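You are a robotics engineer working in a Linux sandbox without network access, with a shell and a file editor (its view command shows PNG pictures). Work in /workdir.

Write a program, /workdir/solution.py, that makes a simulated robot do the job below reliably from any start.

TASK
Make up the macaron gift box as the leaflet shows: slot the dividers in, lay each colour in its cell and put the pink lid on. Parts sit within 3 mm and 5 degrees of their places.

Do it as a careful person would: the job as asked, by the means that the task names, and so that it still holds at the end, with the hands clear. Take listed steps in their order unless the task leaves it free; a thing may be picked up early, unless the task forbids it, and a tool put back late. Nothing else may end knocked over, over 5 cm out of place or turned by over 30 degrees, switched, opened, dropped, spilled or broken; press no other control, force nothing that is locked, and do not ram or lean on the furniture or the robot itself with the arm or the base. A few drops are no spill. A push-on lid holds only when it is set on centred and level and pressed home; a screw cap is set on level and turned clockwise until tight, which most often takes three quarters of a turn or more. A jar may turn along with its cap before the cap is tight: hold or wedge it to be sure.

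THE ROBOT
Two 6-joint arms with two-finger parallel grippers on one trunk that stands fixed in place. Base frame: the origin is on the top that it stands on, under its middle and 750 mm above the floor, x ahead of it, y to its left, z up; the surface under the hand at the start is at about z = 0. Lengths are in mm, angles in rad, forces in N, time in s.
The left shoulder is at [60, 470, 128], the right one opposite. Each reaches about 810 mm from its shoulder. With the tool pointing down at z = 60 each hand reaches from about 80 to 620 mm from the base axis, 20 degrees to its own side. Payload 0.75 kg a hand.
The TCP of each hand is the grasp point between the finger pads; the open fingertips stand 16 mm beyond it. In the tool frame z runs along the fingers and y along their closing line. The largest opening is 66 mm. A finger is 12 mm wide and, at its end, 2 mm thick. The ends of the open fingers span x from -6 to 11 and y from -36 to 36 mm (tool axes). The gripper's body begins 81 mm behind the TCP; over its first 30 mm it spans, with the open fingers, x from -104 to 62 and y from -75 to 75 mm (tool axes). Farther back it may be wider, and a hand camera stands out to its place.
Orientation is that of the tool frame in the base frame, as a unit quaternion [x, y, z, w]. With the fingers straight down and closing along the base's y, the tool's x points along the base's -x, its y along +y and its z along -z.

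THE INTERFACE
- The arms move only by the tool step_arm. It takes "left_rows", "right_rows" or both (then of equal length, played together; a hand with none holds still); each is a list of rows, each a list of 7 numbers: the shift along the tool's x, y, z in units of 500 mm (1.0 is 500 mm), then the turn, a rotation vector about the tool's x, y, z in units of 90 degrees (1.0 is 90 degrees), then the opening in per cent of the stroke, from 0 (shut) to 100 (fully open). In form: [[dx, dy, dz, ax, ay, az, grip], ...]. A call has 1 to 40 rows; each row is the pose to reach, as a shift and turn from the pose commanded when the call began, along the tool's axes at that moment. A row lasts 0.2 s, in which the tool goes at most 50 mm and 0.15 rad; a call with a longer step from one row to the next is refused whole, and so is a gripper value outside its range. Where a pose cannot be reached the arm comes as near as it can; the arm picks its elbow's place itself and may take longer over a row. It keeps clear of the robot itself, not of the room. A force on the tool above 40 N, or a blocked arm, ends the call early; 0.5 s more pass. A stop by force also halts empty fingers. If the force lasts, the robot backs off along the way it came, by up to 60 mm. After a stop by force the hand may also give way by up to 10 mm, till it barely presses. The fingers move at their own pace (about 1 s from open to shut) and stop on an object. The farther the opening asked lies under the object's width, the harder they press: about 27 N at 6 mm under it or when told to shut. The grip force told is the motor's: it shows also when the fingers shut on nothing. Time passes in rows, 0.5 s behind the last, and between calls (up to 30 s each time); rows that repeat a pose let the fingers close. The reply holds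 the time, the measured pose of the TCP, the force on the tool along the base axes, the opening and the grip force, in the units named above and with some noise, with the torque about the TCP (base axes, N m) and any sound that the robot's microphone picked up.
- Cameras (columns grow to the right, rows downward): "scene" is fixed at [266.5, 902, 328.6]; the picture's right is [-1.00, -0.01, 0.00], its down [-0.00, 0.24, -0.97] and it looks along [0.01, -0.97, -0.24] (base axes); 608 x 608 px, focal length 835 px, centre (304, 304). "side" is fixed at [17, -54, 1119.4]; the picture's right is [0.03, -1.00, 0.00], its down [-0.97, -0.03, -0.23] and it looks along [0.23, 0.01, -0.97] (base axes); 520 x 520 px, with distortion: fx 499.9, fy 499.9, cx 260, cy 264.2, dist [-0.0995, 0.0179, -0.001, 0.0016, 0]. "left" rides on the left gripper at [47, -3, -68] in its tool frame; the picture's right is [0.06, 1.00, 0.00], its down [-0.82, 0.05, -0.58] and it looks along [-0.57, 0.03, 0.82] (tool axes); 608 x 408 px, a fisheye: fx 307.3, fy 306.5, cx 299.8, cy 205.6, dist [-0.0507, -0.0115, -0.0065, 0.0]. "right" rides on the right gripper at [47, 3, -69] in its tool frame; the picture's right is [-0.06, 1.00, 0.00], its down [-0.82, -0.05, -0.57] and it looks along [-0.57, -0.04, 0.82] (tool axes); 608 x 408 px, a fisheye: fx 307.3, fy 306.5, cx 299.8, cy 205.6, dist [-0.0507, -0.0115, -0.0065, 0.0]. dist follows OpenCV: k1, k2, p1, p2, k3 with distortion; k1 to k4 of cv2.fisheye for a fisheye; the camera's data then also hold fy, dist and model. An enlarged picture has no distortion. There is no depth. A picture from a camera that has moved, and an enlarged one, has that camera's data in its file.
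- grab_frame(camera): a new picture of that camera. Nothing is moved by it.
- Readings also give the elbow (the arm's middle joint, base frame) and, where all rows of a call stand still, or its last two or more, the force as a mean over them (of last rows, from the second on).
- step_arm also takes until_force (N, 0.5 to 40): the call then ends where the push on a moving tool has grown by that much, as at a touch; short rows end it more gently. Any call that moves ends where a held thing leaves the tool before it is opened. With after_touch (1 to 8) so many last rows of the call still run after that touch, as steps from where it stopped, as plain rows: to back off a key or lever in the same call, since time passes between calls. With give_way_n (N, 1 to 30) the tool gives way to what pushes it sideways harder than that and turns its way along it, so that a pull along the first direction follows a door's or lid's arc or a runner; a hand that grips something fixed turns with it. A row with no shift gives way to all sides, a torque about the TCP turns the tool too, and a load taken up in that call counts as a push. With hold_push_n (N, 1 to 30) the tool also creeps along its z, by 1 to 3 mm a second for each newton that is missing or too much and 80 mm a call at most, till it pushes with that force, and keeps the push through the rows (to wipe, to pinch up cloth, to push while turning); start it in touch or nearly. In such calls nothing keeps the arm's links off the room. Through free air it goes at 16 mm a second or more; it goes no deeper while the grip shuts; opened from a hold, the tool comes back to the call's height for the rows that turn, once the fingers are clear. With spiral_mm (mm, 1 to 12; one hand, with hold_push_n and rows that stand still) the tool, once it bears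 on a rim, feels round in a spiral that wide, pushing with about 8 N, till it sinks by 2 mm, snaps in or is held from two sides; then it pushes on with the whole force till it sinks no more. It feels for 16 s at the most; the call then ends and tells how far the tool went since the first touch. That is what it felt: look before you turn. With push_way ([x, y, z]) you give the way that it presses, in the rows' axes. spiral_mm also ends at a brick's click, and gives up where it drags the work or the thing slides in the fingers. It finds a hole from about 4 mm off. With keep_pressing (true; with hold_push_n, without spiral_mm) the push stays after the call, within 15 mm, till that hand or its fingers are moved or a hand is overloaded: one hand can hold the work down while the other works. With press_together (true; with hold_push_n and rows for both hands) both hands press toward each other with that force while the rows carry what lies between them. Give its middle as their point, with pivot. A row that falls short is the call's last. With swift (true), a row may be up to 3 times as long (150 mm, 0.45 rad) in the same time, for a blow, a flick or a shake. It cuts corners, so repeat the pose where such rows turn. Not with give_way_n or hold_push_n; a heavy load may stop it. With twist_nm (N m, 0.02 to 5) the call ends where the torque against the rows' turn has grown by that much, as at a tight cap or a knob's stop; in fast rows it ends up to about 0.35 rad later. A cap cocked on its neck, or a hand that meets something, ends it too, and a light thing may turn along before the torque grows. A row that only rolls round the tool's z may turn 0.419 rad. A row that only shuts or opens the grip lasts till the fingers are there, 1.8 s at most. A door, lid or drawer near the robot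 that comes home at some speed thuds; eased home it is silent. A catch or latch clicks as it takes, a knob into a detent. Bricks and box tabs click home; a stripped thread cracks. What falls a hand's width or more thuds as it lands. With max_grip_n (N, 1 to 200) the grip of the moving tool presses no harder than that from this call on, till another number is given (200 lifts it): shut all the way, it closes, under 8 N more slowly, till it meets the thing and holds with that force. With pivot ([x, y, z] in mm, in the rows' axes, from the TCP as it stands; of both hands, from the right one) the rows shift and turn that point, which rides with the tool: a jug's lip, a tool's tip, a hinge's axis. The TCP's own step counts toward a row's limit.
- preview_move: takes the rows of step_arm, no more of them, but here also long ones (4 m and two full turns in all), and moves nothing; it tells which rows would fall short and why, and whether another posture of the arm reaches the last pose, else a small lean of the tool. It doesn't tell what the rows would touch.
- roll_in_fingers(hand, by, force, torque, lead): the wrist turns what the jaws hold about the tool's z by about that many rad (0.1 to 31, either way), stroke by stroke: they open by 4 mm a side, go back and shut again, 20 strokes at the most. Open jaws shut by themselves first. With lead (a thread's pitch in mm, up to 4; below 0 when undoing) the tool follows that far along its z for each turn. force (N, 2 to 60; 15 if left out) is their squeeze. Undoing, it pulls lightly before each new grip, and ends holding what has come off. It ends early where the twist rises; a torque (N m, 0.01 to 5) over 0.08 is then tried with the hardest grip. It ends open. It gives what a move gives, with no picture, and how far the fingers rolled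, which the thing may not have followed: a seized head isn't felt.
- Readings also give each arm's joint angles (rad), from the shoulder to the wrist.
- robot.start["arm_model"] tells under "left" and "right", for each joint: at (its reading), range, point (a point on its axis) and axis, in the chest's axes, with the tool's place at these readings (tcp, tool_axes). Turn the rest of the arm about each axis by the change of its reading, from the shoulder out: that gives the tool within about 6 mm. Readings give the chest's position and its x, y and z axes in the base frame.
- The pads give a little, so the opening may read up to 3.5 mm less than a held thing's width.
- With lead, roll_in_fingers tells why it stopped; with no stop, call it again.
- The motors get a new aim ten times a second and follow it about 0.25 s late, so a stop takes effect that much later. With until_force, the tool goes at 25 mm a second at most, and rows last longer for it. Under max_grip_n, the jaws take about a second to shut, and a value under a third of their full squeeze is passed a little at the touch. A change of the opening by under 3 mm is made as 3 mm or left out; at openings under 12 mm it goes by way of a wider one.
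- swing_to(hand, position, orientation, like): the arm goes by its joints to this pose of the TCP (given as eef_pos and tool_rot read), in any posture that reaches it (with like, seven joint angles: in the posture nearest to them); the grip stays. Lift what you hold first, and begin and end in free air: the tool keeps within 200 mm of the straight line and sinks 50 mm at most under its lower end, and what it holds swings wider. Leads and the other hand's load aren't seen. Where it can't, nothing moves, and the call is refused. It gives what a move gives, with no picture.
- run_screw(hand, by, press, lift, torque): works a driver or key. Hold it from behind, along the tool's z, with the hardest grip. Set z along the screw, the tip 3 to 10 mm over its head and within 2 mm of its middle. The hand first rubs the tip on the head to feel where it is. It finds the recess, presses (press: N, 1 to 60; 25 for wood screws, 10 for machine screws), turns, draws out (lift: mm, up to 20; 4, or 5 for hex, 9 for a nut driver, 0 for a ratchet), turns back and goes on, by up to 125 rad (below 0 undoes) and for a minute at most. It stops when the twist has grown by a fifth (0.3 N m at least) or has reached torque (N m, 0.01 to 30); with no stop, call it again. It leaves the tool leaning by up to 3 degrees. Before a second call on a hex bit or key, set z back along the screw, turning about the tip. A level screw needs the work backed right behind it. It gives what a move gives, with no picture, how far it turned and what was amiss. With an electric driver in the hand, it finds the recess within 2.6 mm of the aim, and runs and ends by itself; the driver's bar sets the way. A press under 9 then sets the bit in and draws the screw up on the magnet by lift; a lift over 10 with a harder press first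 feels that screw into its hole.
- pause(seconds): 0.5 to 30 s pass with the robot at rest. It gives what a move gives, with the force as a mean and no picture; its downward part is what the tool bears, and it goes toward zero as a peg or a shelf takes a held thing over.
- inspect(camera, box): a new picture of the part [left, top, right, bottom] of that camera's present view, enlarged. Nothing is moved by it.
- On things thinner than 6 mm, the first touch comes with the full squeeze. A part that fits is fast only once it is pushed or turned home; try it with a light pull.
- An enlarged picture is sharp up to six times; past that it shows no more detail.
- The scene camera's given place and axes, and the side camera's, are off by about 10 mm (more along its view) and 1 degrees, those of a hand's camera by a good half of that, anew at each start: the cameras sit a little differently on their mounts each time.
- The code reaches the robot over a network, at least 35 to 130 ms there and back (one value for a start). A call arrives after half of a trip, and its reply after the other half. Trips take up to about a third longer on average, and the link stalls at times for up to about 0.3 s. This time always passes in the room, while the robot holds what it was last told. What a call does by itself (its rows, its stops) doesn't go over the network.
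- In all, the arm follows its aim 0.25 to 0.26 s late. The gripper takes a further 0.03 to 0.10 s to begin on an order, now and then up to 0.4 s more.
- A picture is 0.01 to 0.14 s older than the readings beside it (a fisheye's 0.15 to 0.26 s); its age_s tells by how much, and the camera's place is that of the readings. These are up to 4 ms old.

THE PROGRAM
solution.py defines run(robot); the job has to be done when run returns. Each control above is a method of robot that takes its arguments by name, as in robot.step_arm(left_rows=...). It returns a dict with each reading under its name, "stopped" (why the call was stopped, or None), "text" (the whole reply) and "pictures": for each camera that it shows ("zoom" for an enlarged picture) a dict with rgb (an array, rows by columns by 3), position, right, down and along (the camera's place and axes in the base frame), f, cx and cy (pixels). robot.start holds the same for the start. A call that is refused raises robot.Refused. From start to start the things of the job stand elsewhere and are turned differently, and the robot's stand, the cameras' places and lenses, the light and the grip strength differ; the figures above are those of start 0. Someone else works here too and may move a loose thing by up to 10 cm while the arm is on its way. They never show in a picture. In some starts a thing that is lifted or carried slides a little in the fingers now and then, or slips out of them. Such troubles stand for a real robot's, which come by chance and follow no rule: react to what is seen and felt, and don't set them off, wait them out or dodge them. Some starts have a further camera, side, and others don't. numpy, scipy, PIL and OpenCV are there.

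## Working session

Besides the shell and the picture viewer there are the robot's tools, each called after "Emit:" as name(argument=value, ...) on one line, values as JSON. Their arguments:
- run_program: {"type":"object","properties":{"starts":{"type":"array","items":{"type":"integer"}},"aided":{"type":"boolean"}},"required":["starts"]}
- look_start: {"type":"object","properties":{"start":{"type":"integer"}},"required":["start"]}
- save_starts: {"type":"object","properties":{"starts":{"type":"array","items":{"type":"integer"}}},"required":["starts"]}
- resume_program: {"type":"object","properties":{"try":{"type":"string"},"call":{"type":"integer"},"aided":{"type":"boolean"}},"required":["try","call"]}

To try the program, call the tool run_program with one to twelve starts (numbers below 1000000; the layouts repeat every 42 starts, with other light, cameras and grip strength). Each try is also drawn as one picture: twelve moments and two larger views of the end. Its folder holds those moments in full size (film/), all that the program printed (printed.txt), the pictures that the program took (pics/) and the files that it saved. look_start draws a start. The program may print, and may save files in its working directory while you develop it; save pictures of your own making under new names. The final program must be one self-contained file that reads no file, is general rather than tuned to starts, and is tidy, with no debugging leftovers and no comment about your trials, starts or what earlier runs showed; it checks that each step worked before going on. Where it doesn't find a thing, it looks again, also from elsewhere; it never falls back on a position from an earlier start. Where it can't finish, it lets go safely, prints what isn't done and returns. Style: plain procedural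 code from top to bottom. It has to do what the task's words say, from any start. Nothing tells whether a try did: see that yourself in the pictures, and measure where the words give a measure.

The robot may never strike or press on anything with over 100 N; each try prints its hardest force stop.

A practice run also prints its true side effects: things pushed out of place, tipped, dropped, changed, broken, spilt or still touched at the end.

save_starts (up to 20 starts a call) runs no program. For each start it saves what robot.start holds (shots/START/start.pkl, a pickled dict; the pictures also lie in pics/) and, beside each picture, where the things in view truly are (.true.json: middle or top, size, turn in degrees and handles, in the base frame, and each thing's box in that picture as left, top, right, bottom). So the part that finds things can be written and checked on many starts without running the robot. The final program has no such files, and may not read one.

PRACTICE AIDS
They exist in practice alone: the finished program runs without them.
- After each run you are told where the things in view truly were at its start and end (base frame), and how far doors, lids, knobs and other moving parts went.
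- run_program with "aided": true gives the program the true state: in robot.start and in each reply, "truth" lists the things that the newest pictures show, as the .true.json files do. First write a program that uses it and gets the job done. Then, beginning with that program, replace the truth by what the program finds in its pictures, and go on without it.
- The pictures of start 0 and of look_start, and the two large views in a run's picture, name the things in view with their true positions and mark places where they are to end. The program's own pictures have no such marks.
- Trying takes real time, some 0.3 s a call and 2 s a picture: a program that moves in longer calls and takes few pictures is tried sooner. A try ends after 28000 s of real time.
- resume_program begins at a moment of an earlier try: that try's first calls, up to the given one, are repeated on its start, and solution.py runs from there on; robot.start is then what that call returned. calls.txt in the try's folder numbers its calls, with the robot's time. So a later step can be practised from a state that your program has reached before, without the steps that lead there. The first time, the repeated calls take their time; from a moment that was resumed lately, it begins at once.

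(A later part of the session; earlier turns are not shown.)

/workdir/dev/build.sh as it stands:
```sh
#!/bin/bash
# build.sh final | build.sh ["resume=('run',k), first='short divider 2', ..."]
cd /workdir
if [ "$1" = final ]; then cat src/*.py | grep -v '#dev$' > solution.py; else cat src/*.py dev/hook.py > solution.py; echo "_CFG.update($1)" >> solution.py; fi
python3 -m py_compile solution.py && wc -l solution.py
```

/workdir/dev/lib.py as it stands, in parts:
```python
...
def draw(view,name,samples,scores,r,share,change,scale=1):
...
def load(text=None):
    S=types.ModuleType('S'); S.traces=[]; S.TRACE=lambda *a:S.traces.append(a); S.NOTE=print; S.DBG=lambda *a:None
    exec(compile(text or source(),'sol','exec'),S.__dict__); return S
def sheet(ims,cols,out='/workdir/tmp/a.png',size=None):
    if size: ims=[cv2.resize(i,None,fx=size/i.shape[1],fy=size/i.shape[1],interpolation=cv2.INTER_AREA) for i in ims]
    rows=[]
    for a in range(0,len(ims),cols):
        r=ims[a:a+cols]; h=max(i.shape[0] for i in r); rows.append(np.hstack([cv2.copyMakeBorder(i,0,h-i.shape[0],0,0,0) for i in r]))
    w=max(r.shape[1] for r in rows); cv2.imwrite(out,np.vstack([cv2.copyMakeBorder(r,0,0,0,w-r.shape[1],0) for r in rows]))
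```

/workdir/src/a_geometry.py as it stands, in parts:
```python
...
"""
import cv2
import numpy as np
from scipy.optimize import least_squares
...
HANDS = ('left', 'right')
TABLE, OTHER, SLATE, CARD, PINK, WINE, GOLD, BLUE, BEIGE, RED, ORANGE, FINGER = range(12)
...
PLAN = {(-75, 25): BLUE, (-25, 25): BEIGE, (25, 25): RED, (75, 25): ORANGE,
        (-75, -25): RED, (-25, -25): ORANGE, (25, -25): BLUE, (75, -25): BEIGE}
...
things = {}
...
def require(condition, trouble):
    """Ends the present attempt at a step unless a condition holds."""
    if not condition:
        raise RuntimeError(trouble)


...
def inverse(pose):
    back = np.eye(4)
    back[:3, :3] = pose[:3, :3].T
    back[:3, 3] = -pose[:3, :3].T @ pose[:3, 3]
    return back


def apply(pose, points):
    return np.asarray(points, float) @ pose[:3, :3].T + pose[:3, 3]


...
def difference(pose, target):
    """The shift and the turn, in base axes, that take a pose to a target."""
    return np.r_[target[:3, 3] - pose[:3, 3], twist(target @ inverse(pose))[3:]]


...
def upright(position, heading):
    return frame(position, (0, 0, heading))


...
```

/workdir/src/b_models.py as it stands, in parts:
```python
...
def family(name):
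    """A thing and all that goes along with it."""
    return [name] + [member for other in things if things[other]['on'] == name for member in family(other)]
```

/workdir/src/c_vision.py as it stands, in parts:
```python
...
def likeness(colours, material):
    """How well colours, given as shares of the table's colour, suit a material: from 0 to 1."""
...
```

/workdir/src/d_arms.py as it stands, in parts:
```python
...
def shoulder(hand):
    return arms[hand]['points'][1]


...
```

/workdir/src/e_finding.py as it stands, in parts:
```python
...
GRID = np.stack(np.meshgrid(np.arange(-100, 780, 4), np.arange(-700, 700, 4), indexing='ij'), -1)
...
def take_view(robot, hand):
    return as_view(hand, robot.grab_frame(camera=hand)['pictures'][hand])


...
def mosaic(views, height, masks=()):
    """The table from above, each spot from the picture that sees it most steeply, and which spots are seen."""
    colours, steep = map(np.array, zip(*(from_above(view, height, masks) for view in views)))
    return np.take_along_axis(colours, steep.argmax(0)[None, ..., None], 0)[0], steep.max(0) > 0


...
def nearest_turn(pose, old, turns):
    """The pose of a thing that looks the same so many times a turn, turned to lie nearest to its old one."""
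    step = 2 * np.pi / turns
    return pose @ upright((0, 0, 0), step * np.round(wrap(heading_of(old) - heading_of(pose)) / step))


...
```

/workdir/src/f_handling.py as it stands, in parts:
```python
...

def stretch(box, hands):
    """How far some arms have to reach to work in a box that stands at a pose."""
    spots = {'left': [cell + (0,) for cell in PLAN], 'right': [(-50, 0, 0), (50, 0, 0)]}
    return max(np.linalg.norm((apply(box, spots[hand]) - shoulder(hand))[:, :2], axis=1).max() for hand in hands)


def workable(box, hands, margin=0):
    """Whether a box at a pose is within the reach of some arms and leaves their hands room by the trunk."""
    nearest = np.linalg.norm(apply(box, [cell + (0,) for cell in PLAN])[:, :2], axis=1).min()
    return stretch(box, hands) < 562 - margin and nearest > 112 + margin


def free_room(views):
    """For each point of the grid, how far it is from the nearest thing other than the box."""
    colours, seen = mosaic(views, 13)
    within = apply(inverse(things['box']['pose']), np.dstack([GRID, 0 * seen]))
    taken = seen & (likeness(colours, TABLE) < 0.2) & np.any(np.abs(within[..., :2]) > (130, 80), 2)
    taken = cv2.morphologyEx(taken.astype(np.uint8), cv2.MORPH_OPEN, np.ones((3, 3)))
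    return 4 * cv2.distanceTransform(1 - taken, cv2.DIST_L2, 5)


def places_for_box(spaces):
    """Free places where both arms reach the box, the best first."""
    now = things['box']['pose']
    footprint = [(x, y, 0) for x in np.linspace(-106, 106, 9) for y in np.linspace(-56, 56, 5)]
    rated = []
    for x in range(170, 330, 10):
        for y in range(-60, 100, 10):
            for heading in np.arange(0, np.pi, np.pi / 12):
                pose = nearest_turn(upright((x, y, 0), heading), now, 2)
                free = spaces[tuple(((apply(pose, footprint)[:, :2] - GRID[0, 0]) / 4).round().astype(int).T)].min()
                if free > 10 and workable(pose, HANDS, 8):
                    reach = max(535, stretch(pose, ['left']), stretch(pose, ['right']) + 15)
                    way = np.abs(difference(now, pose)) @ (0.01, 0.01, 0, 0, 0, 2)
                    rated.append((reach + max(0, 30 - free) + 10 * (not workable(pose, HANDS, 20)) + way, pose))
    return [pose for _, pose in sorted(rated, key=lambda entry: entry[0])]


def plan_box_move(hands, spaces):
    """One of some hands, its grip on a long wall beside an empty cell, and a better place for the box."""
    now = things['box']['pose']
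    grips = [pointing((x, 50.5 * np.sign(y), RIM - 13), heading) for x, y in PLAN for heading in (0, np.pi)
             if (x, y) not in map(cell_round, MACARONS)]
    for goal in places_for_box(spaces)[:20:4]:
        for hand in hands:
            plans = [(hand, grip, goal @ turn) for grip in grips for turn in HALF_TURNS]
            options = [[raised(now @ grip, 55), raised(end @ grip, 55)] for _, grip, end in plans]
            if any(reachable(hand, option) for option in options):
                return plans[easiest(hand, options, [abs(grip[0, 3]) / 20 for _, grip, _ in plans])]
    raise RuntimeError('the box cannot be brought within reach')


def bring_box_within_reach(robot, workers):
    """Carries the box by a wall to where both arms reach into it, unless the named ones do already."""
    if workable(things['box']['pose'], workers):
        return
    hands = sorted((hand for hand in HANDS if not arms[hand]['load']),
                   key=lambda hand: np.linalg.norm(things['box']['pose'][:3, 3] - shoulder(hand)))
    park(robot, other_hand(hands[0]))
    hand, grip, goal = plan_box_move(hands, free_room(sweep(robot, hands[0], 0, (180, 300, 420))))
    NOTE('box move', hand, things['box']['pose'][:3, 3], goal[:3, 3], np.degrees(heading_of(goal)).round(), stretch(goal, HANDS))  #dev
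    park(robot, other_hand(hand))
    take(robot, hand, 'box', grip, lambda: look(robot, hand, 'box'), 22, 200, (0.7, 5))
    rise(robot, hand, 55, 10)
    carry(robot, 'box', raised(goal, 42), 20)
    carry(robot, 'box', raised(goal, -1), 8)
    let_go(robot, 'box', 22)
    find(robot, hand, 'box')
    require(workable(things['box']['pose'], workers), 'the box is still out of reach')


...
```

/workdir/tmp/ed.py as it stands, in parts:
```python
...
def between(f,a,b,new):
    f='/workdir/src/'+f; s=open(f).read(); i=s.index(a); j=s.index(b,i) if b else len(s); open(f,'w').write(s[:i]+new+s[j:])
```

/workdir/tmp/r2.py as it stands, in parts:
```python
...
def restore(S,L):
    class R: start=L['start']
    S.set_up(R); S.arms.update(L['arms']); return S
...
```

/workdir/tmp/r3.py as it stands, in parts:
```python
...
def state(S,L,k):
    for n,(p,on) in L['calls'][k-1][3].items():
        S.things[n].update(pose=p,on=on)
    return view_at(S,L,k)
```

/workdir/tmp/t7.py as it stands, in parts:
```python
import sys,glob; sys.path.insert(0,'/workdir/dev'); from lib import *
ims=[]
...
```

View /workdir/tmp/a.png

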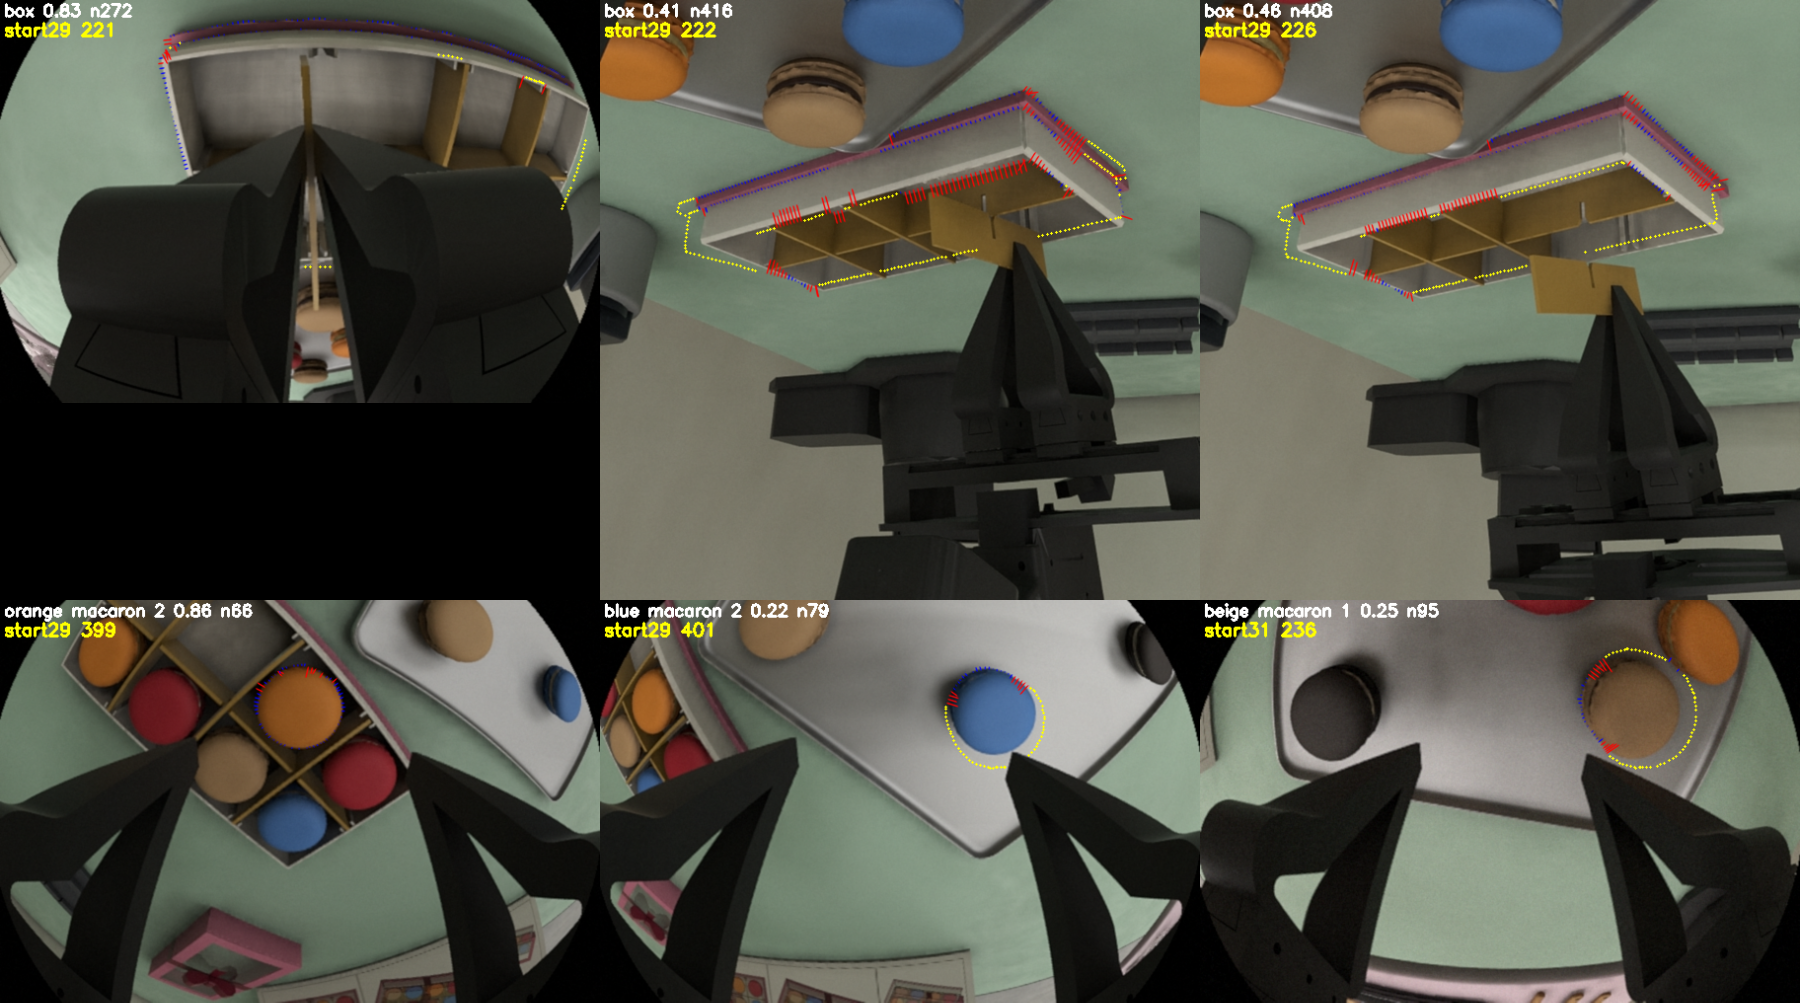

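```bash
cd /workdir && awk -F'[][]' '$2>=196 && $2<=212' runs/025_start29/notes.txt | cut -c1-140; cat > tmp/t6.py <<'E'
import sys; sys.path.insert(0,'/workdir/dev'); from show import *
ims=[]
L=log(sys.argv[1])
for k in map(int,sys.argv[2].split(',')):
    f=[f for f in L['fits'] if f[0]==k][-1]; p=pic(L,k)
    im=draw(p,*f[1:],scale=2); cv2.putText(im,str(k),(4,60),0,1,(0,255,255),2); ims.append(im)
sheet(ims,2,size=900)
E
python3 tmp/t6.py 025_start29 211,216,221,241
```

```text
[199] refine right short divider 3 0.96 [ 2.05  0.03  0.16 -0.04  0.   -0.08]
[202] refine right short divider 3 0.98 [-1.93  0.05  0.26  0.05  0.01  0.03]
[207] take short divider 3 1.1 [-0.76 -0.71 -1.55]
```

View /workdir/tmp/a.png

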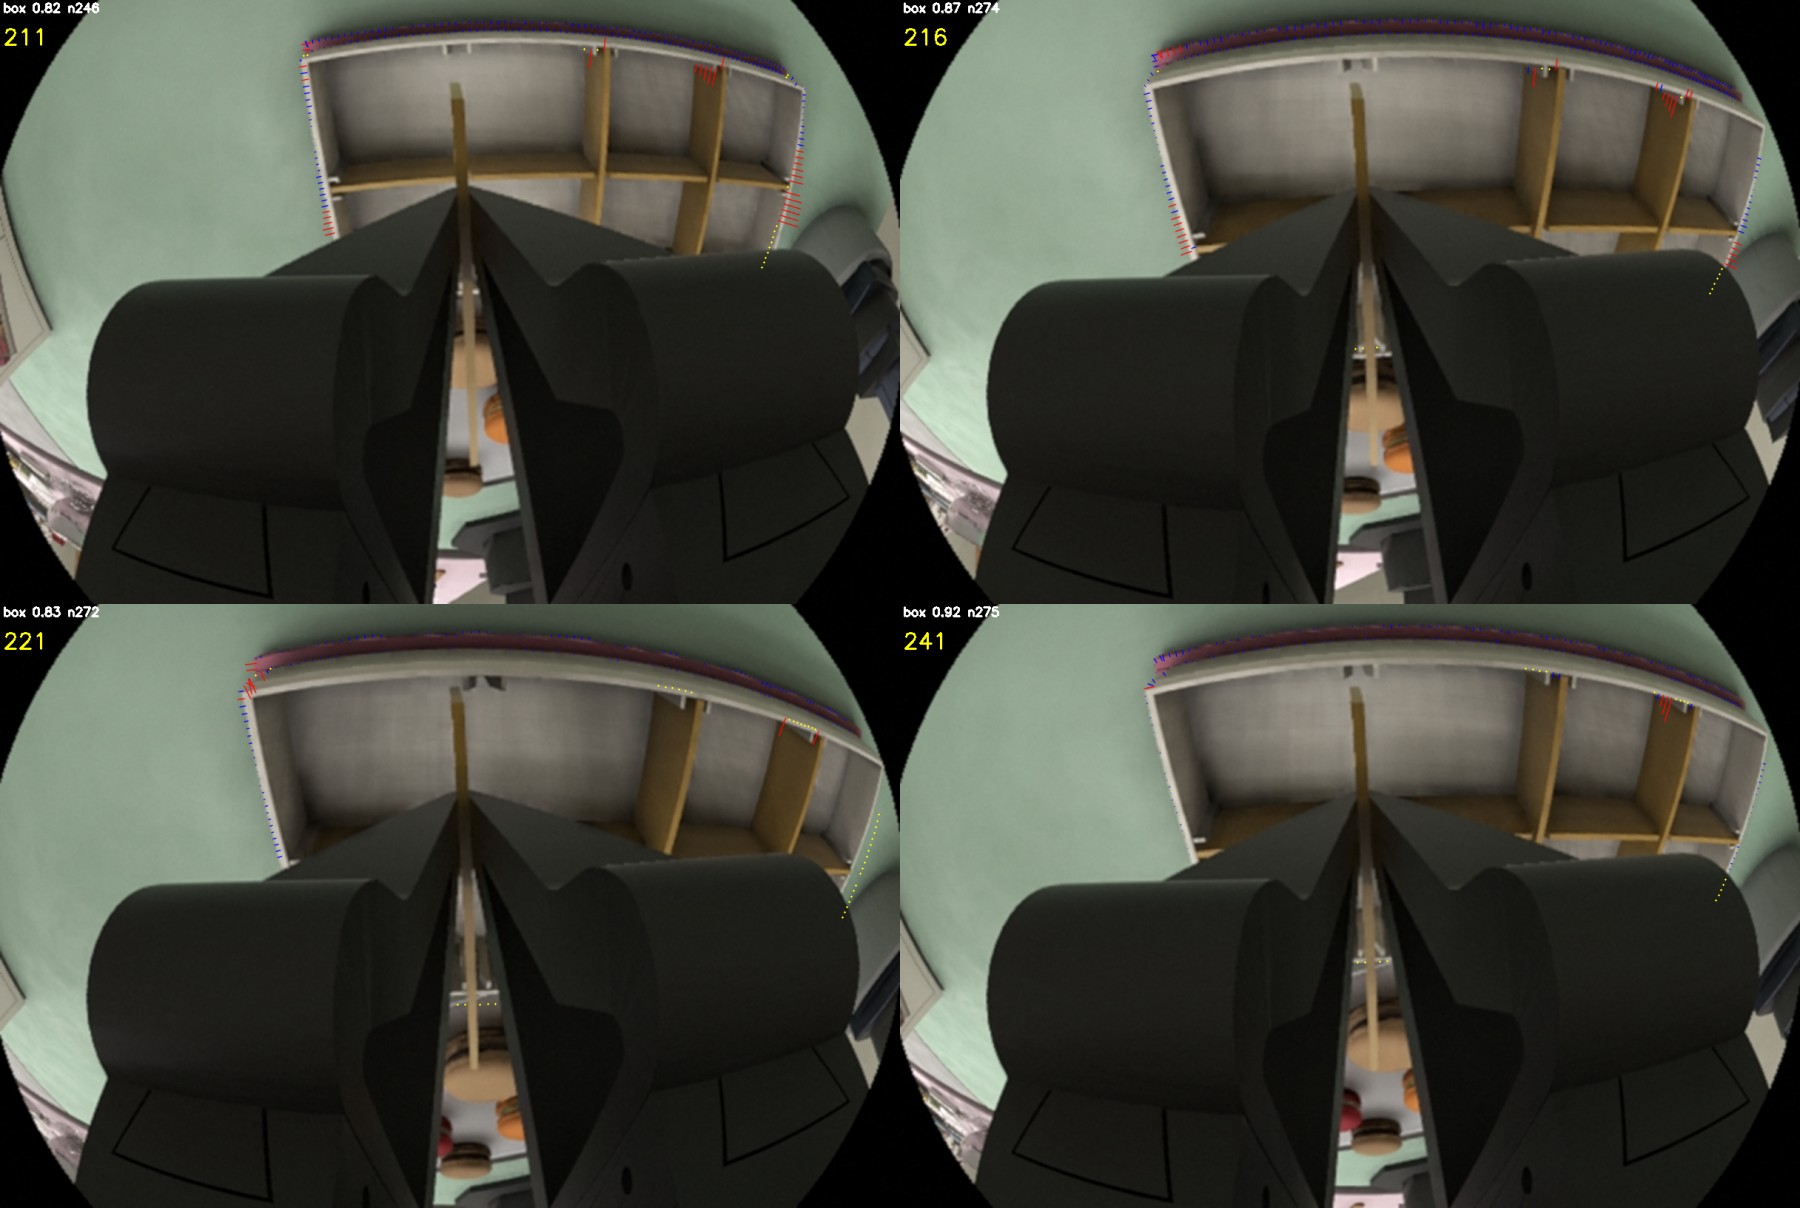

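```bash
cd /workdir && grep -E "box move|watch box|refine right box|take" runs/025_start29/notes.txt | awk -F'[][]' '$2<=215' | cut -c1-130; cat > tmp/t8.py <<'E'
import sys; sys.path.insert(0,'/workdir/dev'); from show import *
ims=[]
L=log(sys.argv[1])
for k in map(int,sys.argv[2].split(',')):
    im=pic(L,k)['rgb'][...,::-1][::-1,::-1].copy(); cv2.putText(im,str(k),(4,30),0,1,(0,255,255),2); ims.append(im)
sheet(ims,int(sys.argv[3]),size=int(sys.argv[4]))
E

```

```text
[49] box move right [227.26 -93.08   0.28] [200. -30.   0.] -165.0 550.1143050144129
[59] take box 2.0 [-0.79  0.35 -1.13]
[83] take long divider 0.8 [0.04 0.24 0.71]
[89] refine right box 0.99 [-0.55  0.06  0.43 -0.03 -0.12 -0.08]
[90] watch box 0.96 [ 7.67 -4.7   1.71 -0.35 -0.33  0.27]
[94] refine right box 0.99 [-6.04 -0.23  0.01  0.02 -0.06  0.05]
[95] watch box 0.94 [-0.13 -0.08  0.19  0.05 -0.1   0.02]
[97] watch box 0.99 [ 1.28  0.44  0.05 -0.03  0.01 -0.2 ]
[102] watch box 0.98 [ 0.01 -0.03  0.14  0.01 -0.04  0.02]
[113] take short divider 1 0.8 [0.79 0.46 0.93]
[119] refine right box 0.98 [ 0.48 -0.17  0.    0.01  0.   -0.06]
[120] watch box 0.97 [ 9.05 -4.15  2.27 -0.62 -0.1   0.29]
[124] refine right box 0.96 [-0.23  5.97  0.34  0.03  0.02 -0.14]
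[125] watch box 0.99 [-0.35 -0.13 -0.29  0.01  0.01 -0.03]
[127] watch box 1.0 [ 0.19 -0.73  0.   -0.01  0.   -0.02]
[132] watch box 0.99 [-0.04 -0.12 -0.01  0.01 -0.   -0.01]
[148] take short divider 2 0.8 [1.04 0.55 1.35]
[154] refine right box 0.98 [ 0.19 -0.16 -0.06 -0.28 -0.   -0.09]
[155] watch box 0.98 [ 5.63 -3.66  1.29 -0.74 -0.17  0.18]
[159] refine right box 0.98 [ 5.08  4.58  0.63  0.08 -0.12  0.36]
[160] watch box 0.99 [ 0.39 -0.36 -0.2   0.08 -0.16 -0.12]
[162] watch box 0.99 [ 0.02 -0.22  0.09 -0.04  0.01  0.05]
[167] watch box 0.99 [-0.01 -0.13  0.21 -0.01 -0.05 -0.  ]
[176] box move right [205.2  -41.     1.44] [210. -20.   0.] -165.0 545.081014618914
[185] take box 2.0 [-0.82 -0.05 -0.14]
[207] take short divider 3 1.1 [-0.76 -0.71 -1.55]
[213] refine right box 0.87 [ 0.34 -0.24  0.48 -0.78 -0.21  0.06]
[214] watch box 0.99 [ 7.48 -3.93  4.89  2.92 -0.11  0.08]
```

```bash
cd /workdir && cat > tmp/e8.py <<'E'
import sys; sys.path.insert(0,'/workdir/tmp'); from ed import *
between('f_handling.py',"    colours, seen = mosaic(views, 13)\n    within","    return 4 * cv2.dist",'''    colours, seen = mosaic(views, 11, family('box'))
    within = apply(inverse(things['box']['pose']), np.dstack([GRID, 0 * seen]))
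    taken = seen & (likeness(colours, TABLE) < 0.2) & np.any(np.abs(within[..., :2]) > (110, 60), 2)
    taken = cv2.morphologyEx(taken.astype(np.uint8), cv2.MORPH_OPEN, np.ones((3, 3)))
''')
E
python3 tmp/e8.py; dev/build.sh ""; cat > tmp/t9.py <<'E'
import sys,glob,os,re; sys.path.insert(0,'/workdir/tmp'); from r3 import *
ims=[]
for run in sys.argv[1:]:
    L=log(run); S=restore(load(),L)
    for note in L['notes']:
        if 'box move' not in note: continue
        k=int(note[1:note.index(']')]); ks=[j for j in range(k,0,-1) if L['calls'][j-1][0]=='grab_frame'][:3]
        vs=[state(S,L,j) for j in ks[::-1]]
        sp=S.free_room(vs); col,seen=S.mosaic(vs,11,S.family('box'))
        im=np.clip(col*130*seen[...,None],0,255).astype(np.uint8)[...,::-1].copy(); im[sp==0]=im[sp==0]//2+np.array((0,0,100),np.uint8)
        im=cv2.resize(im,None,fx=4,fy=4,interpolation=cv2.INTER_NEAREST); P=S.places_for_box(sp)
        for p,c in ((S.things['box']['pose'],(255,0,0)),(P[0],(0,255,255))):
            pts=S.apply(p,[(-106,-56,0),(106,-56,0),(106,56,0),(-106,56,0)])[:,:2]-S.GRID[0,0]+2
            cv2.polylines(im,[pts[:,::-1].astype(np.int32)],True,c,2)
        im=im[120:640,400:1100].copy(); cv2.putText(im,run[-7:]+' %d n%d'%(k,len(P)),(4,20),0,.7,(255,255,255),2); ims.append(im)
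sheet(ims,4,size=450)
E
python3 tmp/t9.py 025_start29 025_start22 025_start23 025_start24 025_start26 025_start28 025_start30 025_start31 021_start11 021_start12 021_start13 021_start14 021_start16 021_start17
```

```text
1826 solution.py
```

View /workdir/tmp/a.png

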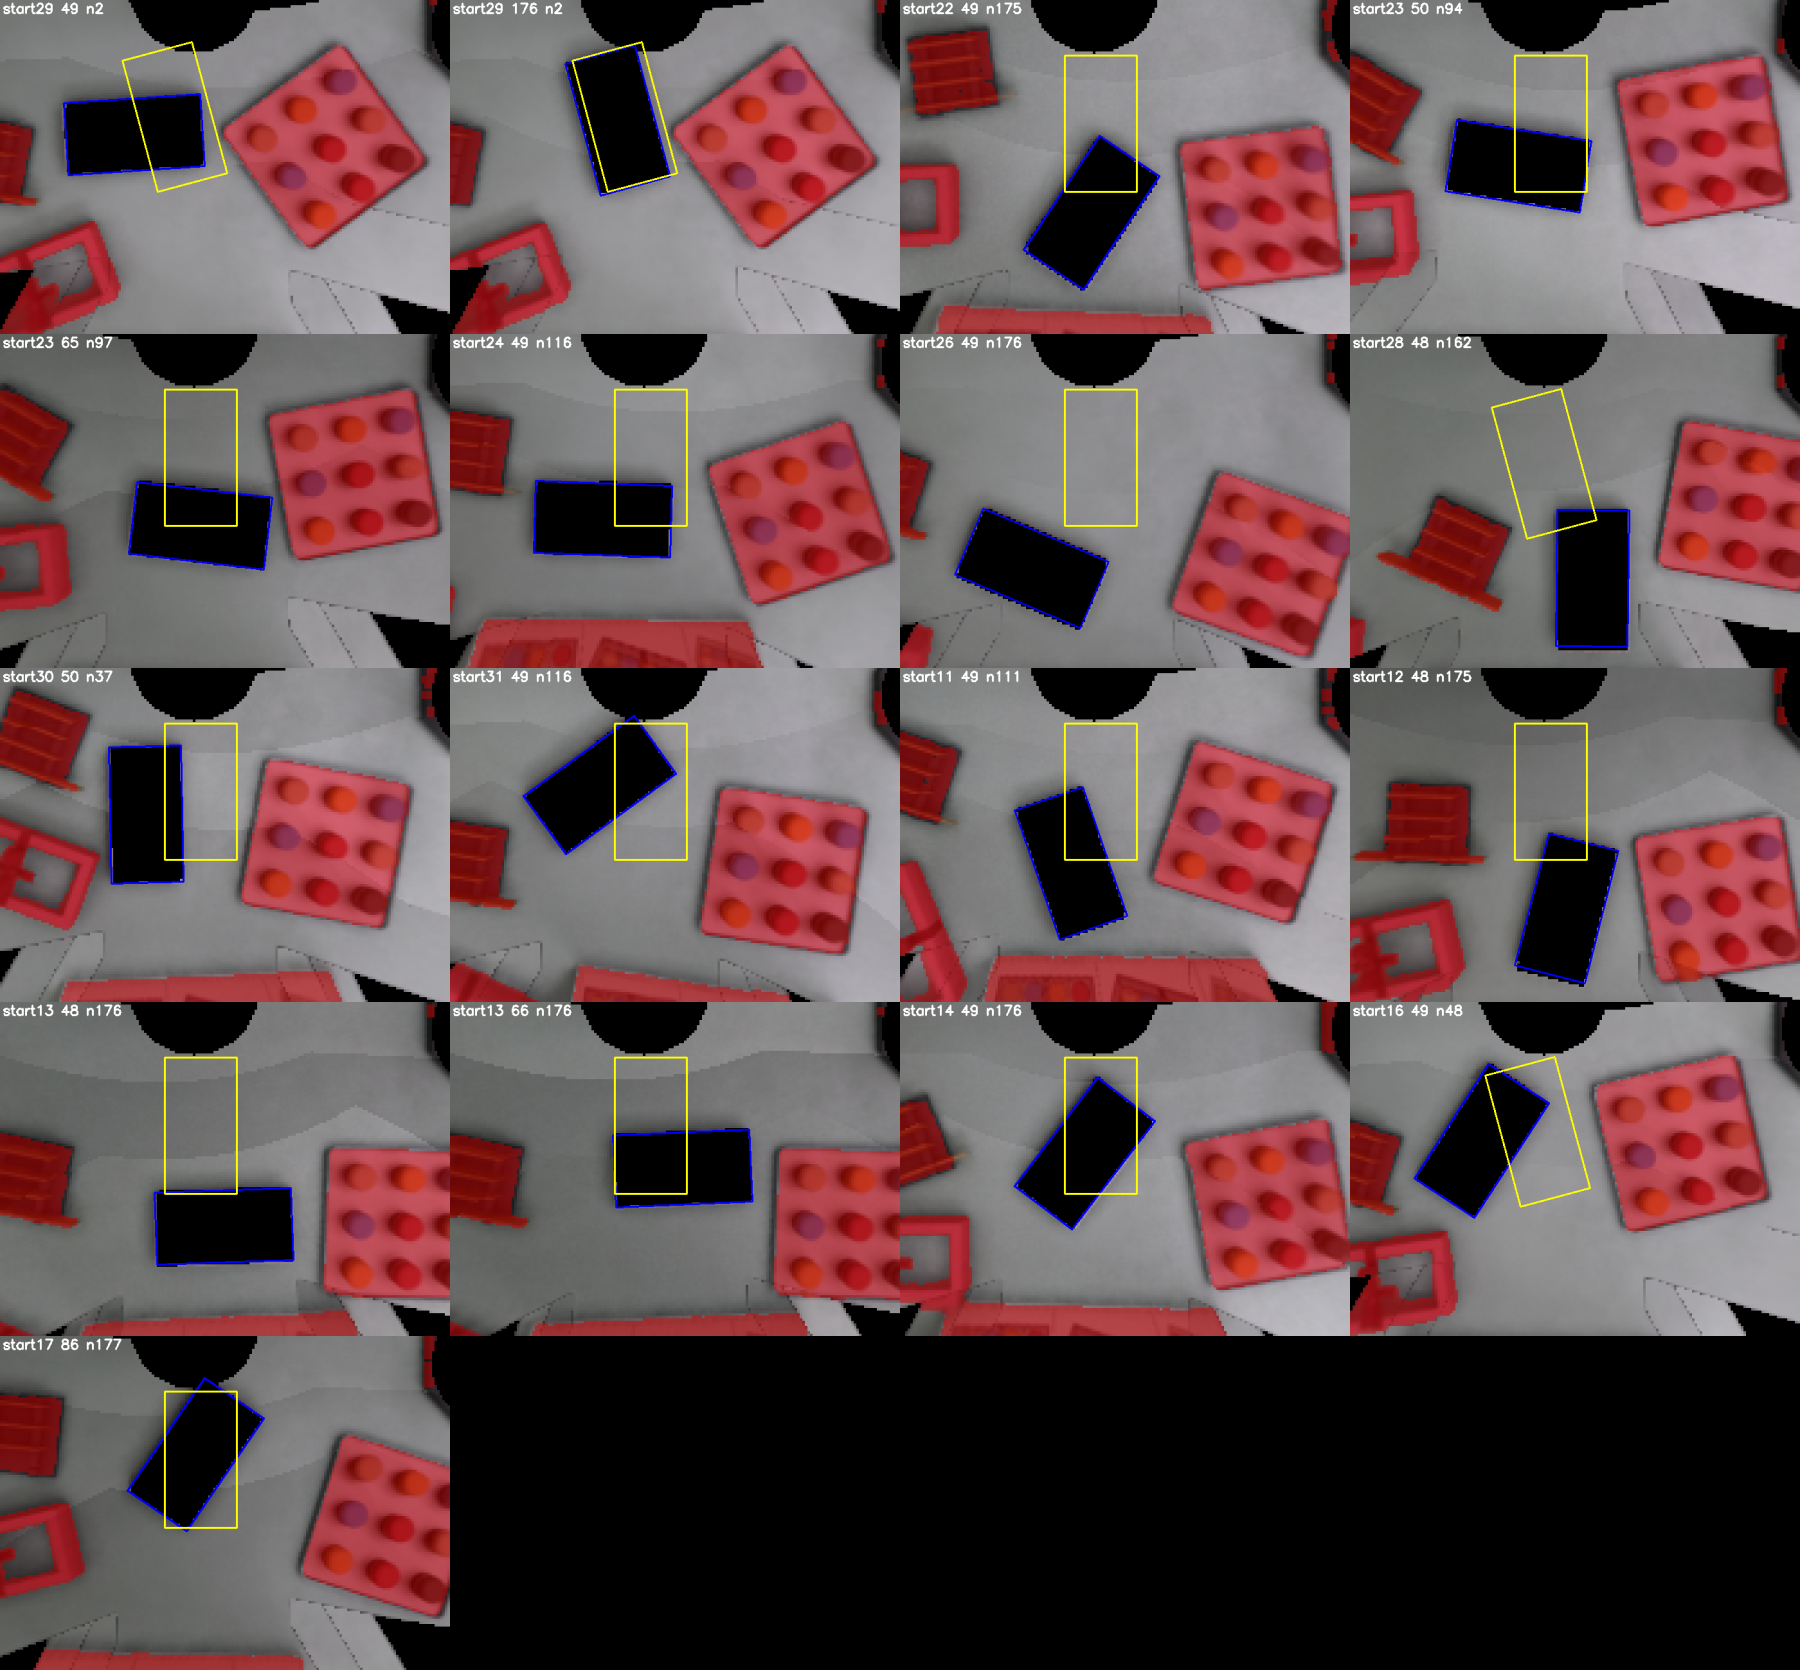

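```bash
cd /workdir && cat > tmp/e9.py <<'E'
import sys; sys.path.insert(0,'/workdir/tmp'); from ed import *
between('f_handling.py',"def stretch(","def free_room",'''def stretch(box, hands):
    """How far some arms have to reach to work in a box that stands at a pose."""
    spots = {'left': [cell + (0,) for cell in PLAN], 'right': [(-50, 0, 0), (50, 0, 0)]}
    return max(np.linalg.norm((apply(box, spots[hand]) - shoulder(hand))[:, :2], axis=1).max() for hand in hands)


def leeway(box, hands):
    """How far a box may shift and still be within the reach of some arms, with room for the hands by the trunk."""
    nearest = np.linalg.norm(apply(box, [cell + (0,) for cell in PLAN])[:, :2], axis=1).min()
    return min(562 - stretch(box, hands), nearest - 112)


''')
between('f_handling.py',"    rated = []\n    for x in range(170","def plan_box_move",'''    rated = []
    for x, y, heading in product(range(170, 330, 10), range(-60, 100, 5), np.arange(0, np.pi, np.pi / 18)):
        pose = nearest_turn(upright((x, y, 0), heading), now, 2)
        spare = leeway(pose, HANDS)
        free = spaces[tuple(((apply(pose, footprint)[:, :2] - GRID[0, 0]) / 4).round().astype(int).T)].min()
        if free > 4 and spare > 2:
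            cramp = max(0, 30 - free) + max(0, 12 - free) + max(0, 22 - spare) + max(0, 10 - spare)
            reach = max(535, stretch(pose, ['left']), stretch(pose, ['right']) + 15)
            way = np.abs(difference(now, pose)) @ (0.01, 0.01, 0, 0, 0, 2)
            rated.append((cramp + reach / 2 + way, pose))
    return [pose for _, pose in sorted(rated, key=lambda entry: entry[0])]


''')
sub('f_handling.py',"    if workable(things['box']['pose'], workers):","    if leeway(things['box']['pose'], workers) > 0:")
sub('f_handling.py',"    require(workable(things['box']['pose'], workers), 'the box","    require(leeway(things['box']['pose'], workers) > 0, 'the box")
sub('f_handling.py',"places_for_box(spaces)[:20:4]","places_for_box(spaces)[:60:10]")
sub('f_handling.py',"[(x, y, 0) for x in np.linspace(-106, 106, 9) for y in np.linspace(-56, 56, 5)]","list(product(np.linspace(-106, 106, 27), np.linspace(-56, 56, 15), [0]))")
sub('a_geometry.py',"import cv2\n","from itertools import product\n\nimport cv2\n")
E
python3 tmp/e9.py; dev/build.sh ""; sed -i 's/^        for p,c in/        print(run,k,len(P),P[0][:2,3],np.degrees(S.heading_of(P[0])).round(),S.leeway(P[0],S.HANDS).round(),round(time.time()-t0,1))\n&/; s/^        sp=S.free_room/        t0=time.time(); sp=S.free_room/' tmp/t9.py; python3 tmp/t9.py 025_start29 025_start22 025_start28 025_start30 021_start16 021_start17
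```

```text
1828 solution.py
025_start29 49 43 [200. -25.] -170.0 10.0 3.1
025_start29 176 42 [200. -25.] -170.0 10.0 3.1
025_start22 49 917 [210.  10.] 0.0 24.0 3.1
025_start28 48 872 [220.  -5.] 20.0 29.0 3.1
025_start30 50 228 [210.  15.] -10.0 20.0 3.0
021_start16 49 259 [220.   0.] 10.0 25.0 3.1
021_start17 86 925 [210.  10.] 0.0 24.0 3.4
```

```bash
cd /workdir && for d in runs/01[6-9]* runs/02[015]*; do t=$(grep -E "TROUB" $d/notes.txt | sed 's/TROUBLE the //' | cut -c1-60 | head -4 | tr '\n' ' '); [ -n "$t" ] && echo "$(basename $d): $t"; done
```

```text
017_start4: [90] long divider is out of reach [96] long divider is out of reach [102] long divider is out of reach [108] long divider is out of reach 
017_start5: [166] short divider 3 is out of reach [172] short divider 3 is out of reach [178] short divider 3 is out of reach [184] short divider 3 is out of reach 
017_start6: [434] lid does not sit on the box 
017_start7: [122] box is still out of reach [145] box is still out of reach [168] box is still out of reach [192] box is still out of reach 
018_start15: [177] fingers did not get down to the short divider 3 [190] fingers did not get down to the short divider 3 [203] fingers did not get down to the short divider 3 [216] fingers did not get down to the short divider 3 
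018_start25: [362] beige macaron 2 is no longer where it was 
018_start27: [254] red macaron 1 slipped out of the fingers [316] orange macaron 1 is not where it should be [350] orange macaron 2 slipped out of the fingers [396] blue macaron 2 slipped out of the fingers 
018_start5: [58] box does not stay in its place [289] red macaron 1 is not where it should be [298] red macaron 1 is not where it should be [300] red macaron 1 slipped out of the fingers 
018_start7: [176] box is out of reach 
020_start10: [341] beige macaron 1 is not in the middle of its cell  [355] red macaron 1 is no longer where it was  
020_start15: [181] fingers did not get down to the short divider 3  
020_start27: [54] box is no longer where it was  [460] lid slipped out of the fingers  
021_start13: [53] box is no longer where it was  
021_start20: [60] box slipped out of the fingers  [84] box has moved  [98] box is no longer where it was  
021_start21: [148] short divider 2 slipped out of the fingers  
025_start22: [194] short divider 3 slipped out of the fingers  
025_start23: [53] box is no longer where it was  
025_start24: [148] short divider 2 slipped out of the fingers  
025_start29: [226] short divider 3 is not to be seen in the fingers  [401] blue macaron 2 is no longer where it was  
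025_start30: [421] lid is no longer where it was  
025_start31: [236] beige macaron 1 is no longer where it was  grep: runs/019_start15/notes.txt: No such file or directory
```

```bash
cd /workdir && dev/build.sh "tries=5, drop=dict(names=['macaron','lid'], range=[(15,70),(70,250),(250,400)], p=0.8), seed=1"
```

```text
1828 solution.py
```

Emit:
run_program(starts=[42,43,44,45])

```text
start 42: the program ran to its end; ended at 1040 s after 619 calls; force stops 0; side effects: none; picture: runs/026_start42/film.png
truly, at the start (base frame, mm): gift box middle [252.0, -35.0, 13.0], turned 130.0 degrees; long divider middle [288.0, -325.0, 20.0], turned -86.0 degrees; short divider middle [192.0, -332.0, 20.0], turned -86.0 degrees; short divider middle [224.0, -330.0, 20.0], turned -86.0 degrees; short divider middle [256.0, -327.0, 20.0], turned -86.0 degrees; red macaron middle [297.0, 273.0, 17.0], turned -67.0 degrees; orange macaron middle [393.0, 236.0, 17.0], turned -30.0 degrees; blue macaron middle [201.0, 311.0, 17.0], turned 7.0 degrees; beige macaron middle [259.0, 177.0, 17.0], turned 44.0 degrees; blue macaron middle [326.0, 206.0, 17.0], turned -56.0 degrees; beige macaron middle [268.0, 340.0, 17.0], turned -19.0 degrees; red macaron middle [364.0, 303.0, 17.0], turned 18.0 degrees; orange macaron middle [230.0, 244.0, 17.0], turned 55.0 degrees; gift box lid middle [478.0, -359.0, 26.0], turned 115.0 degrees; square tray middle [297.0, 273.0, 6.0], turned -67.0 degrees; leaflet middle [606.0, 24.0, 133.0], turned -86.0 degrees
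truly, at the end (base frame, mm): gift box middle [225.0, -8.0, 13.0], turned -180.0 degrees; long divider middle [225.0, -8.0, 16.0], turned 0.0 degrees; short divider middle [176.0, -8.0, 16.0], turned 90.0 degrees; short divider middle [276.0, -8.0, 16.0], turned -90.0 degrees; short divider middle [226.0, -8.0, 16.0], turned -90.0 degrees; red macaron middle [151.0, -34.0, 17.0], turned -179.0 degrees; orange macaron middle [301.0, 16.0, 17.0], turned -60.0 degrees; blue macaron middle [250.0, -34.0, 17.0], turned 6.0 degrees; beige macaron middle [201.0, 17.0, 17.0], turned 29.0 degrees; blue macaron middle [151.0, 17.0, 17.0], turned 112.0 degrees; beige macaron middle [300.0, -34.0, 17.0], turned -33.0 degrees; red macaron middle [251.0, 16.0, 17.0], turned -27.0 degrees; orange macaron middle [200.0, -33.0, 17.0], turned -54.0 degrees; gift box lid middle [225.0, -9.0, 32.0], turned 0.0 degrees; black macaron middle [335.0, 370.0, 17.0], turned -67.0 degrees; divider rack middle [243.0, -328.0, 8.0], turned -86.0 degrees
Trouble: the blue macaron 1 slipped out of the fingers.
Trouble: the orange macaron 1 slipped out of the fingers.
Trouble: the red macaron 2 slipped out of the fingers.
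Trouble: the orange macaron 2 slipped out of the fingers.
Trouble: the blue macaron 2 is no longer where it was.
Trouble: the beige macaron 2 slipped out of the fingers.
Trouble: the lid slipped out of the fingers.
The gift box is made up.

start 43: the program ran to its end; ended at 576 s after 300 calls; force stops 0; side effects: none; picture: runs/026_start43/film.png
truly, at the start (base frame, mm): gift box middle [445.0, -43.0, 13.0], turned 111.0 degrees; long divider middle [316.0, -350.0, 20.0], turned -80.0 degrees; short divider middle [221.0, -367.0, 20.0], turned -80.0 degrees; short divider middle [253.0, -362.0, 20.0], turned -80.0 degrees; short divider middle [284.0, -356.0, 20.0], turned -80.0 degrees; red macaron middle [303.0, 245.0, 17.0], turned -95.0 degrees; orange macaron middle [370.0, 167.0, 17.0], turned -58.0 degrees; blue macaron middle [237.0, 324.0, 17.0], turned -21.0 degrees; beige macaron middle [225.0, 178.0, 17.0], turned 16.0 degrees; blue macaron middle [298.0, 173.0, 17.0], turned -84.0 degrees; beige macaron middle [309.0, 318.0, 17.0], turned -47.0 degrees; red macaron middle [376.0, 240.0, 17.0], turned -10.0 degrees; orange macaron middle [231.0, 251.0, 17.0], turned 27.0 degrees; gift box lid middle [450.0, -351.0, 26.0], turned -80.0 degrees; square tray middle [303.0, 245.0, 6.0], turned -95.0 degrees; black macaron middle [382.0, 312.0, 17.0], turned -95.0 degrees
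truly, at the end (base frame, mm): gift box middle [221.0, 0.0, 13.0], turned 180.0 degrees; long divider middle [221.0, 1.0, 16.0], turned 0.0 degrees; short divider middle [172.0, 1.0, 16.0], turned 90.0 degrees; short divider middle [271.0, 0.0, 16.0], turned -91.0 degrees; short divider middle [221.0, 1.0, 16.0], turned -91.0 degrees; red macaron middle [303.0, 245.0, 17.0], turned -95.0 degrees; orange macaron middle [370.0, 167.0, 17.0], turned -58.0 degrees; blue macaron middle [237.0, 324.0, 17.0], turned -21.0 degrees; beige macaron middle [225.0, 178.0, 17.0], turned 16.0 degrees; blue macaron middle [214.0, 69.0, 20.0], turned 3.0 degrees; beige macaron middle [309.0, 318.0, 17.0], turned -47.0 degrees; red macaron middle [376.0, 240.0, 17.0], turned -10.0 degrees; orange macaron middle [231.0, 251.0, 17.0], turned 27.0 degrees; gift box lid middle [450.0, -351.0, 26.0], turned -80.0 degrees; divider rack middle [272.0, -358.0, 8.0], turned -80.0 degrees; black macaron middle [382.0, 312.0, 17.0], turned -95.0 degrees
Trouble: the blue macaron 1 slipped out of the fingers.
Trouble: the blue macaron 1 is not to be seen.
Trouble: the blue macaron 1 is not to be seen.
Trouble: the blue macaron 1 is not to be seen.
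Trouble: the blue macaron 1 is not to be seen.
Not done: the blue macaron 1.

start 44: the program ran to its end; ended at 931 s after 551 calls; force stops 0; side effects: none; picture: runs/026_start44/film.png
truly, at the start (base frame, mm): gift box middle [344.0, -16.0, 13.0], turned 180.0 degrees; long divider middle [315.0, -219.0, 20.0], turned -67.0 degrees; short divider middle [227.0, -256.0, 20.0], turned -67.0 degrees; short divider middle [256.0, -243.0, 20.0], turned -67.0 degrees; short divider middle [286.0, -231.0, 20.0], turned -67.0 degrees; red macaron middle [279.0, 275.0, 17.0], turned -76.0 degrees; orange macaron middle [367.0, 222.0, 17.0], turned -39.0 degrees; blue macaron middle [191.0, 328.0, 17.0], turned -2.0 degrees; beige macaron middle [225.0, 187.0, 17.0], turned 35.0 degrees; blue macaron middle [296.0, 204.0, 17.0], turned -65.0 degrees; beige macaron middle [261.0, 346.0, 17.0], turned -28.0 degrees; red macaron middle [350.0, 293.0, 17.0], turned 9.0 degrees; orange macaron middle [208.0, 258.0, 17.0], turned 46.0 degrees; gift box lid middle [479.0, -381.0, 26.0], turned -108.0 degrees; divider rack middle [271.0, -237.0, 8.0], turned -67.0 degrees; square tray middle [279.0, 275.0, 6.0], turned -76.0 degrees
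truly, at the end (base frame, mm): gift box middle [220.0, -6.0, 13.0], turned 180.0 degrees; long divider middle [221.0, -6.0, 16.0], turned 0.0 degrees; short divider middle [170.0, -6.0, 16.0], turned -90.0 degrees; short divider middle [271.0, -6.0, 16.0], turned -90.0 degrees; short divider middle [220.0, -6.0, 16.0], turned -90.0 degrees; red macaron middle [145.0, -31.0, 17.0], turned -92.0 degrees; orange macaron middle [296.0, 19.0, 17.0], turned -69.0 degrees; blue macaron middle [246.0, -31.0, 17.0], turned 1.0 degrees; beige macaron middle [297.0, -31.0, 17.0], turned 34.0 degrees; blue macaron middle [146.0, 20.0, 17.0], turned -11.0 degrees; beige macaron middle [196.0, 20.0, 17.0], turned -73.0 degrees; red macaron middle [246.0, 19.0, 17.0], turned -37.0 degrees; orange macaron middle [195.0, -31.0, 17.0], turned 30.0 degrees; gift box lid middle [221.0, -6.0, 32.0], turned 0.0 degrees; black macaron middle [332.0, 363.0, 17.0], turned -76.0 degrees; square tray middle [279.0, 275.0, 6.0], turned -76.0 degrees
Trouble: the blue macaron 1 slipped out of the fingers.
Trouble: the red macaron 1 slipped out of the fingers.
Trouble: the red macaron 2 slipped out of the fingers.
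Trouble: the blue macaron 2 slipped out of the fingers.
Trouble: the beige macaron 2 slipped out of the fingers.
The gift box is made up.

start 45: the program ran to its end; ended at 1080 s after 638 calls; force stops 0; side effects: none; picture: runs/026_start45/film.png
truly, at the start (base frame, mm): gift box middle [332.0, -12.0, 13.0], turned -162.0 degrees; long divider middle [363.0, -288.0, 20.0], turned -96.0 degrees; short divider middle [267.0, -278.0, 20.0], turned -96.0 degrees; short divider middle [299.0, -281.0, 20.0], turned -96.0 degrees; short divider middle [331.0, -285.0, 20.0], turned -96.0 degrees; red macaron middle [349.0, 223.0, 17.0], turned -85.0 degrees; orange macaron middle [428.0, 156.0, 17.0], turned -48.0 degrees; blue macaron middle [270.0, 289.0, 17.0], turned -11.0 degrees; beige macaron middle [282.0, 144.0, 17.0], turned 26.0 degrees; blue macaron middle [355.0, 150.0, 17.0], turned -74.0 degrees; beige macaron middle [342.0, 295.0, 17.0], turned -37.0 degrees; red macaron middle [421.0, 229.0, 17.0], turned 0.0 degrees; orange macaron middle [276.0, 216.0, 17.0], turned 37.0 degrees; gift box lid middle [524.0, -379.0, 26.0], turned 161.0 degrees; divider rack middle [315.0, -283.0, 8.0], turned -96.0 degrees; square tray middle [349.0, 223.0, 6.0], turned -85.0 degrees
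truly, at the end (base frame, mm): gift box middle [218.0, -9.0, 13.0], turned -179.0 degrees; long divider middle [218.0, -10.0, 16.0], turned 1.0 degrees; short divider middle [168.0, -10.0, 16.0], turned -89.0 degrees; short divider middle [268.0, -9.0, 16.0], turned -89.0 degrees; short divider middle [218.0, -10.0, 16.0], turned -89.0 degrees; red macaron middle [144.0, -35.0, 17.0], turned -98.0 degrees; orange macaron middle [195.0, -35.0, 17.0], turned -26.0 degrees; blue macaron middle [141.0, 13.0, 17.0], turned 3.0 degrees; beige macaron middle [294.0, -34.0, 17.0], turned 11.0 degrees; blue macaron middle [243.0, -34.0, 17.0], turned -69.0 degrees; beige macaron middle [193.0, 16.0, 17.0], turned -64.0 degrees; red macaron middle [243.0, 16.0, 17.0], turned 16.0 degrees; orange macaron middle [293.0, 17.0, 17.0], turned 39.0 degrees; gift box lid middle [218.0, -10.0, 32.0], turned 1.0 degrees; divider rack middle [318.0, -283.0, 8.0], turned -96.0 degrees; black macaron middle [415.0, 302.0, 17.0], turned -85.0 degrees
Trouble: the short divider 1 slipped out of the fingers.
Trouble: the blue macaron 1 slipped out of the fingers.
Trouble: the blue macaron 1 is no longer where it was.
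Trouble: the beige macaron 1 slipped out of the fingers.
Trouble: the red macaron 1 slipped out of the fingers.
Trouble: the orange macaron 1 slipped out of the fingers.
Trouble: the red macaron 2 slipped out of the fingers.
Trouble: the orange macaron 2 slipped out of the fingers.
Trouble: the blue macaron 2 slipped out of the fingers.
The gift box is made up.
```

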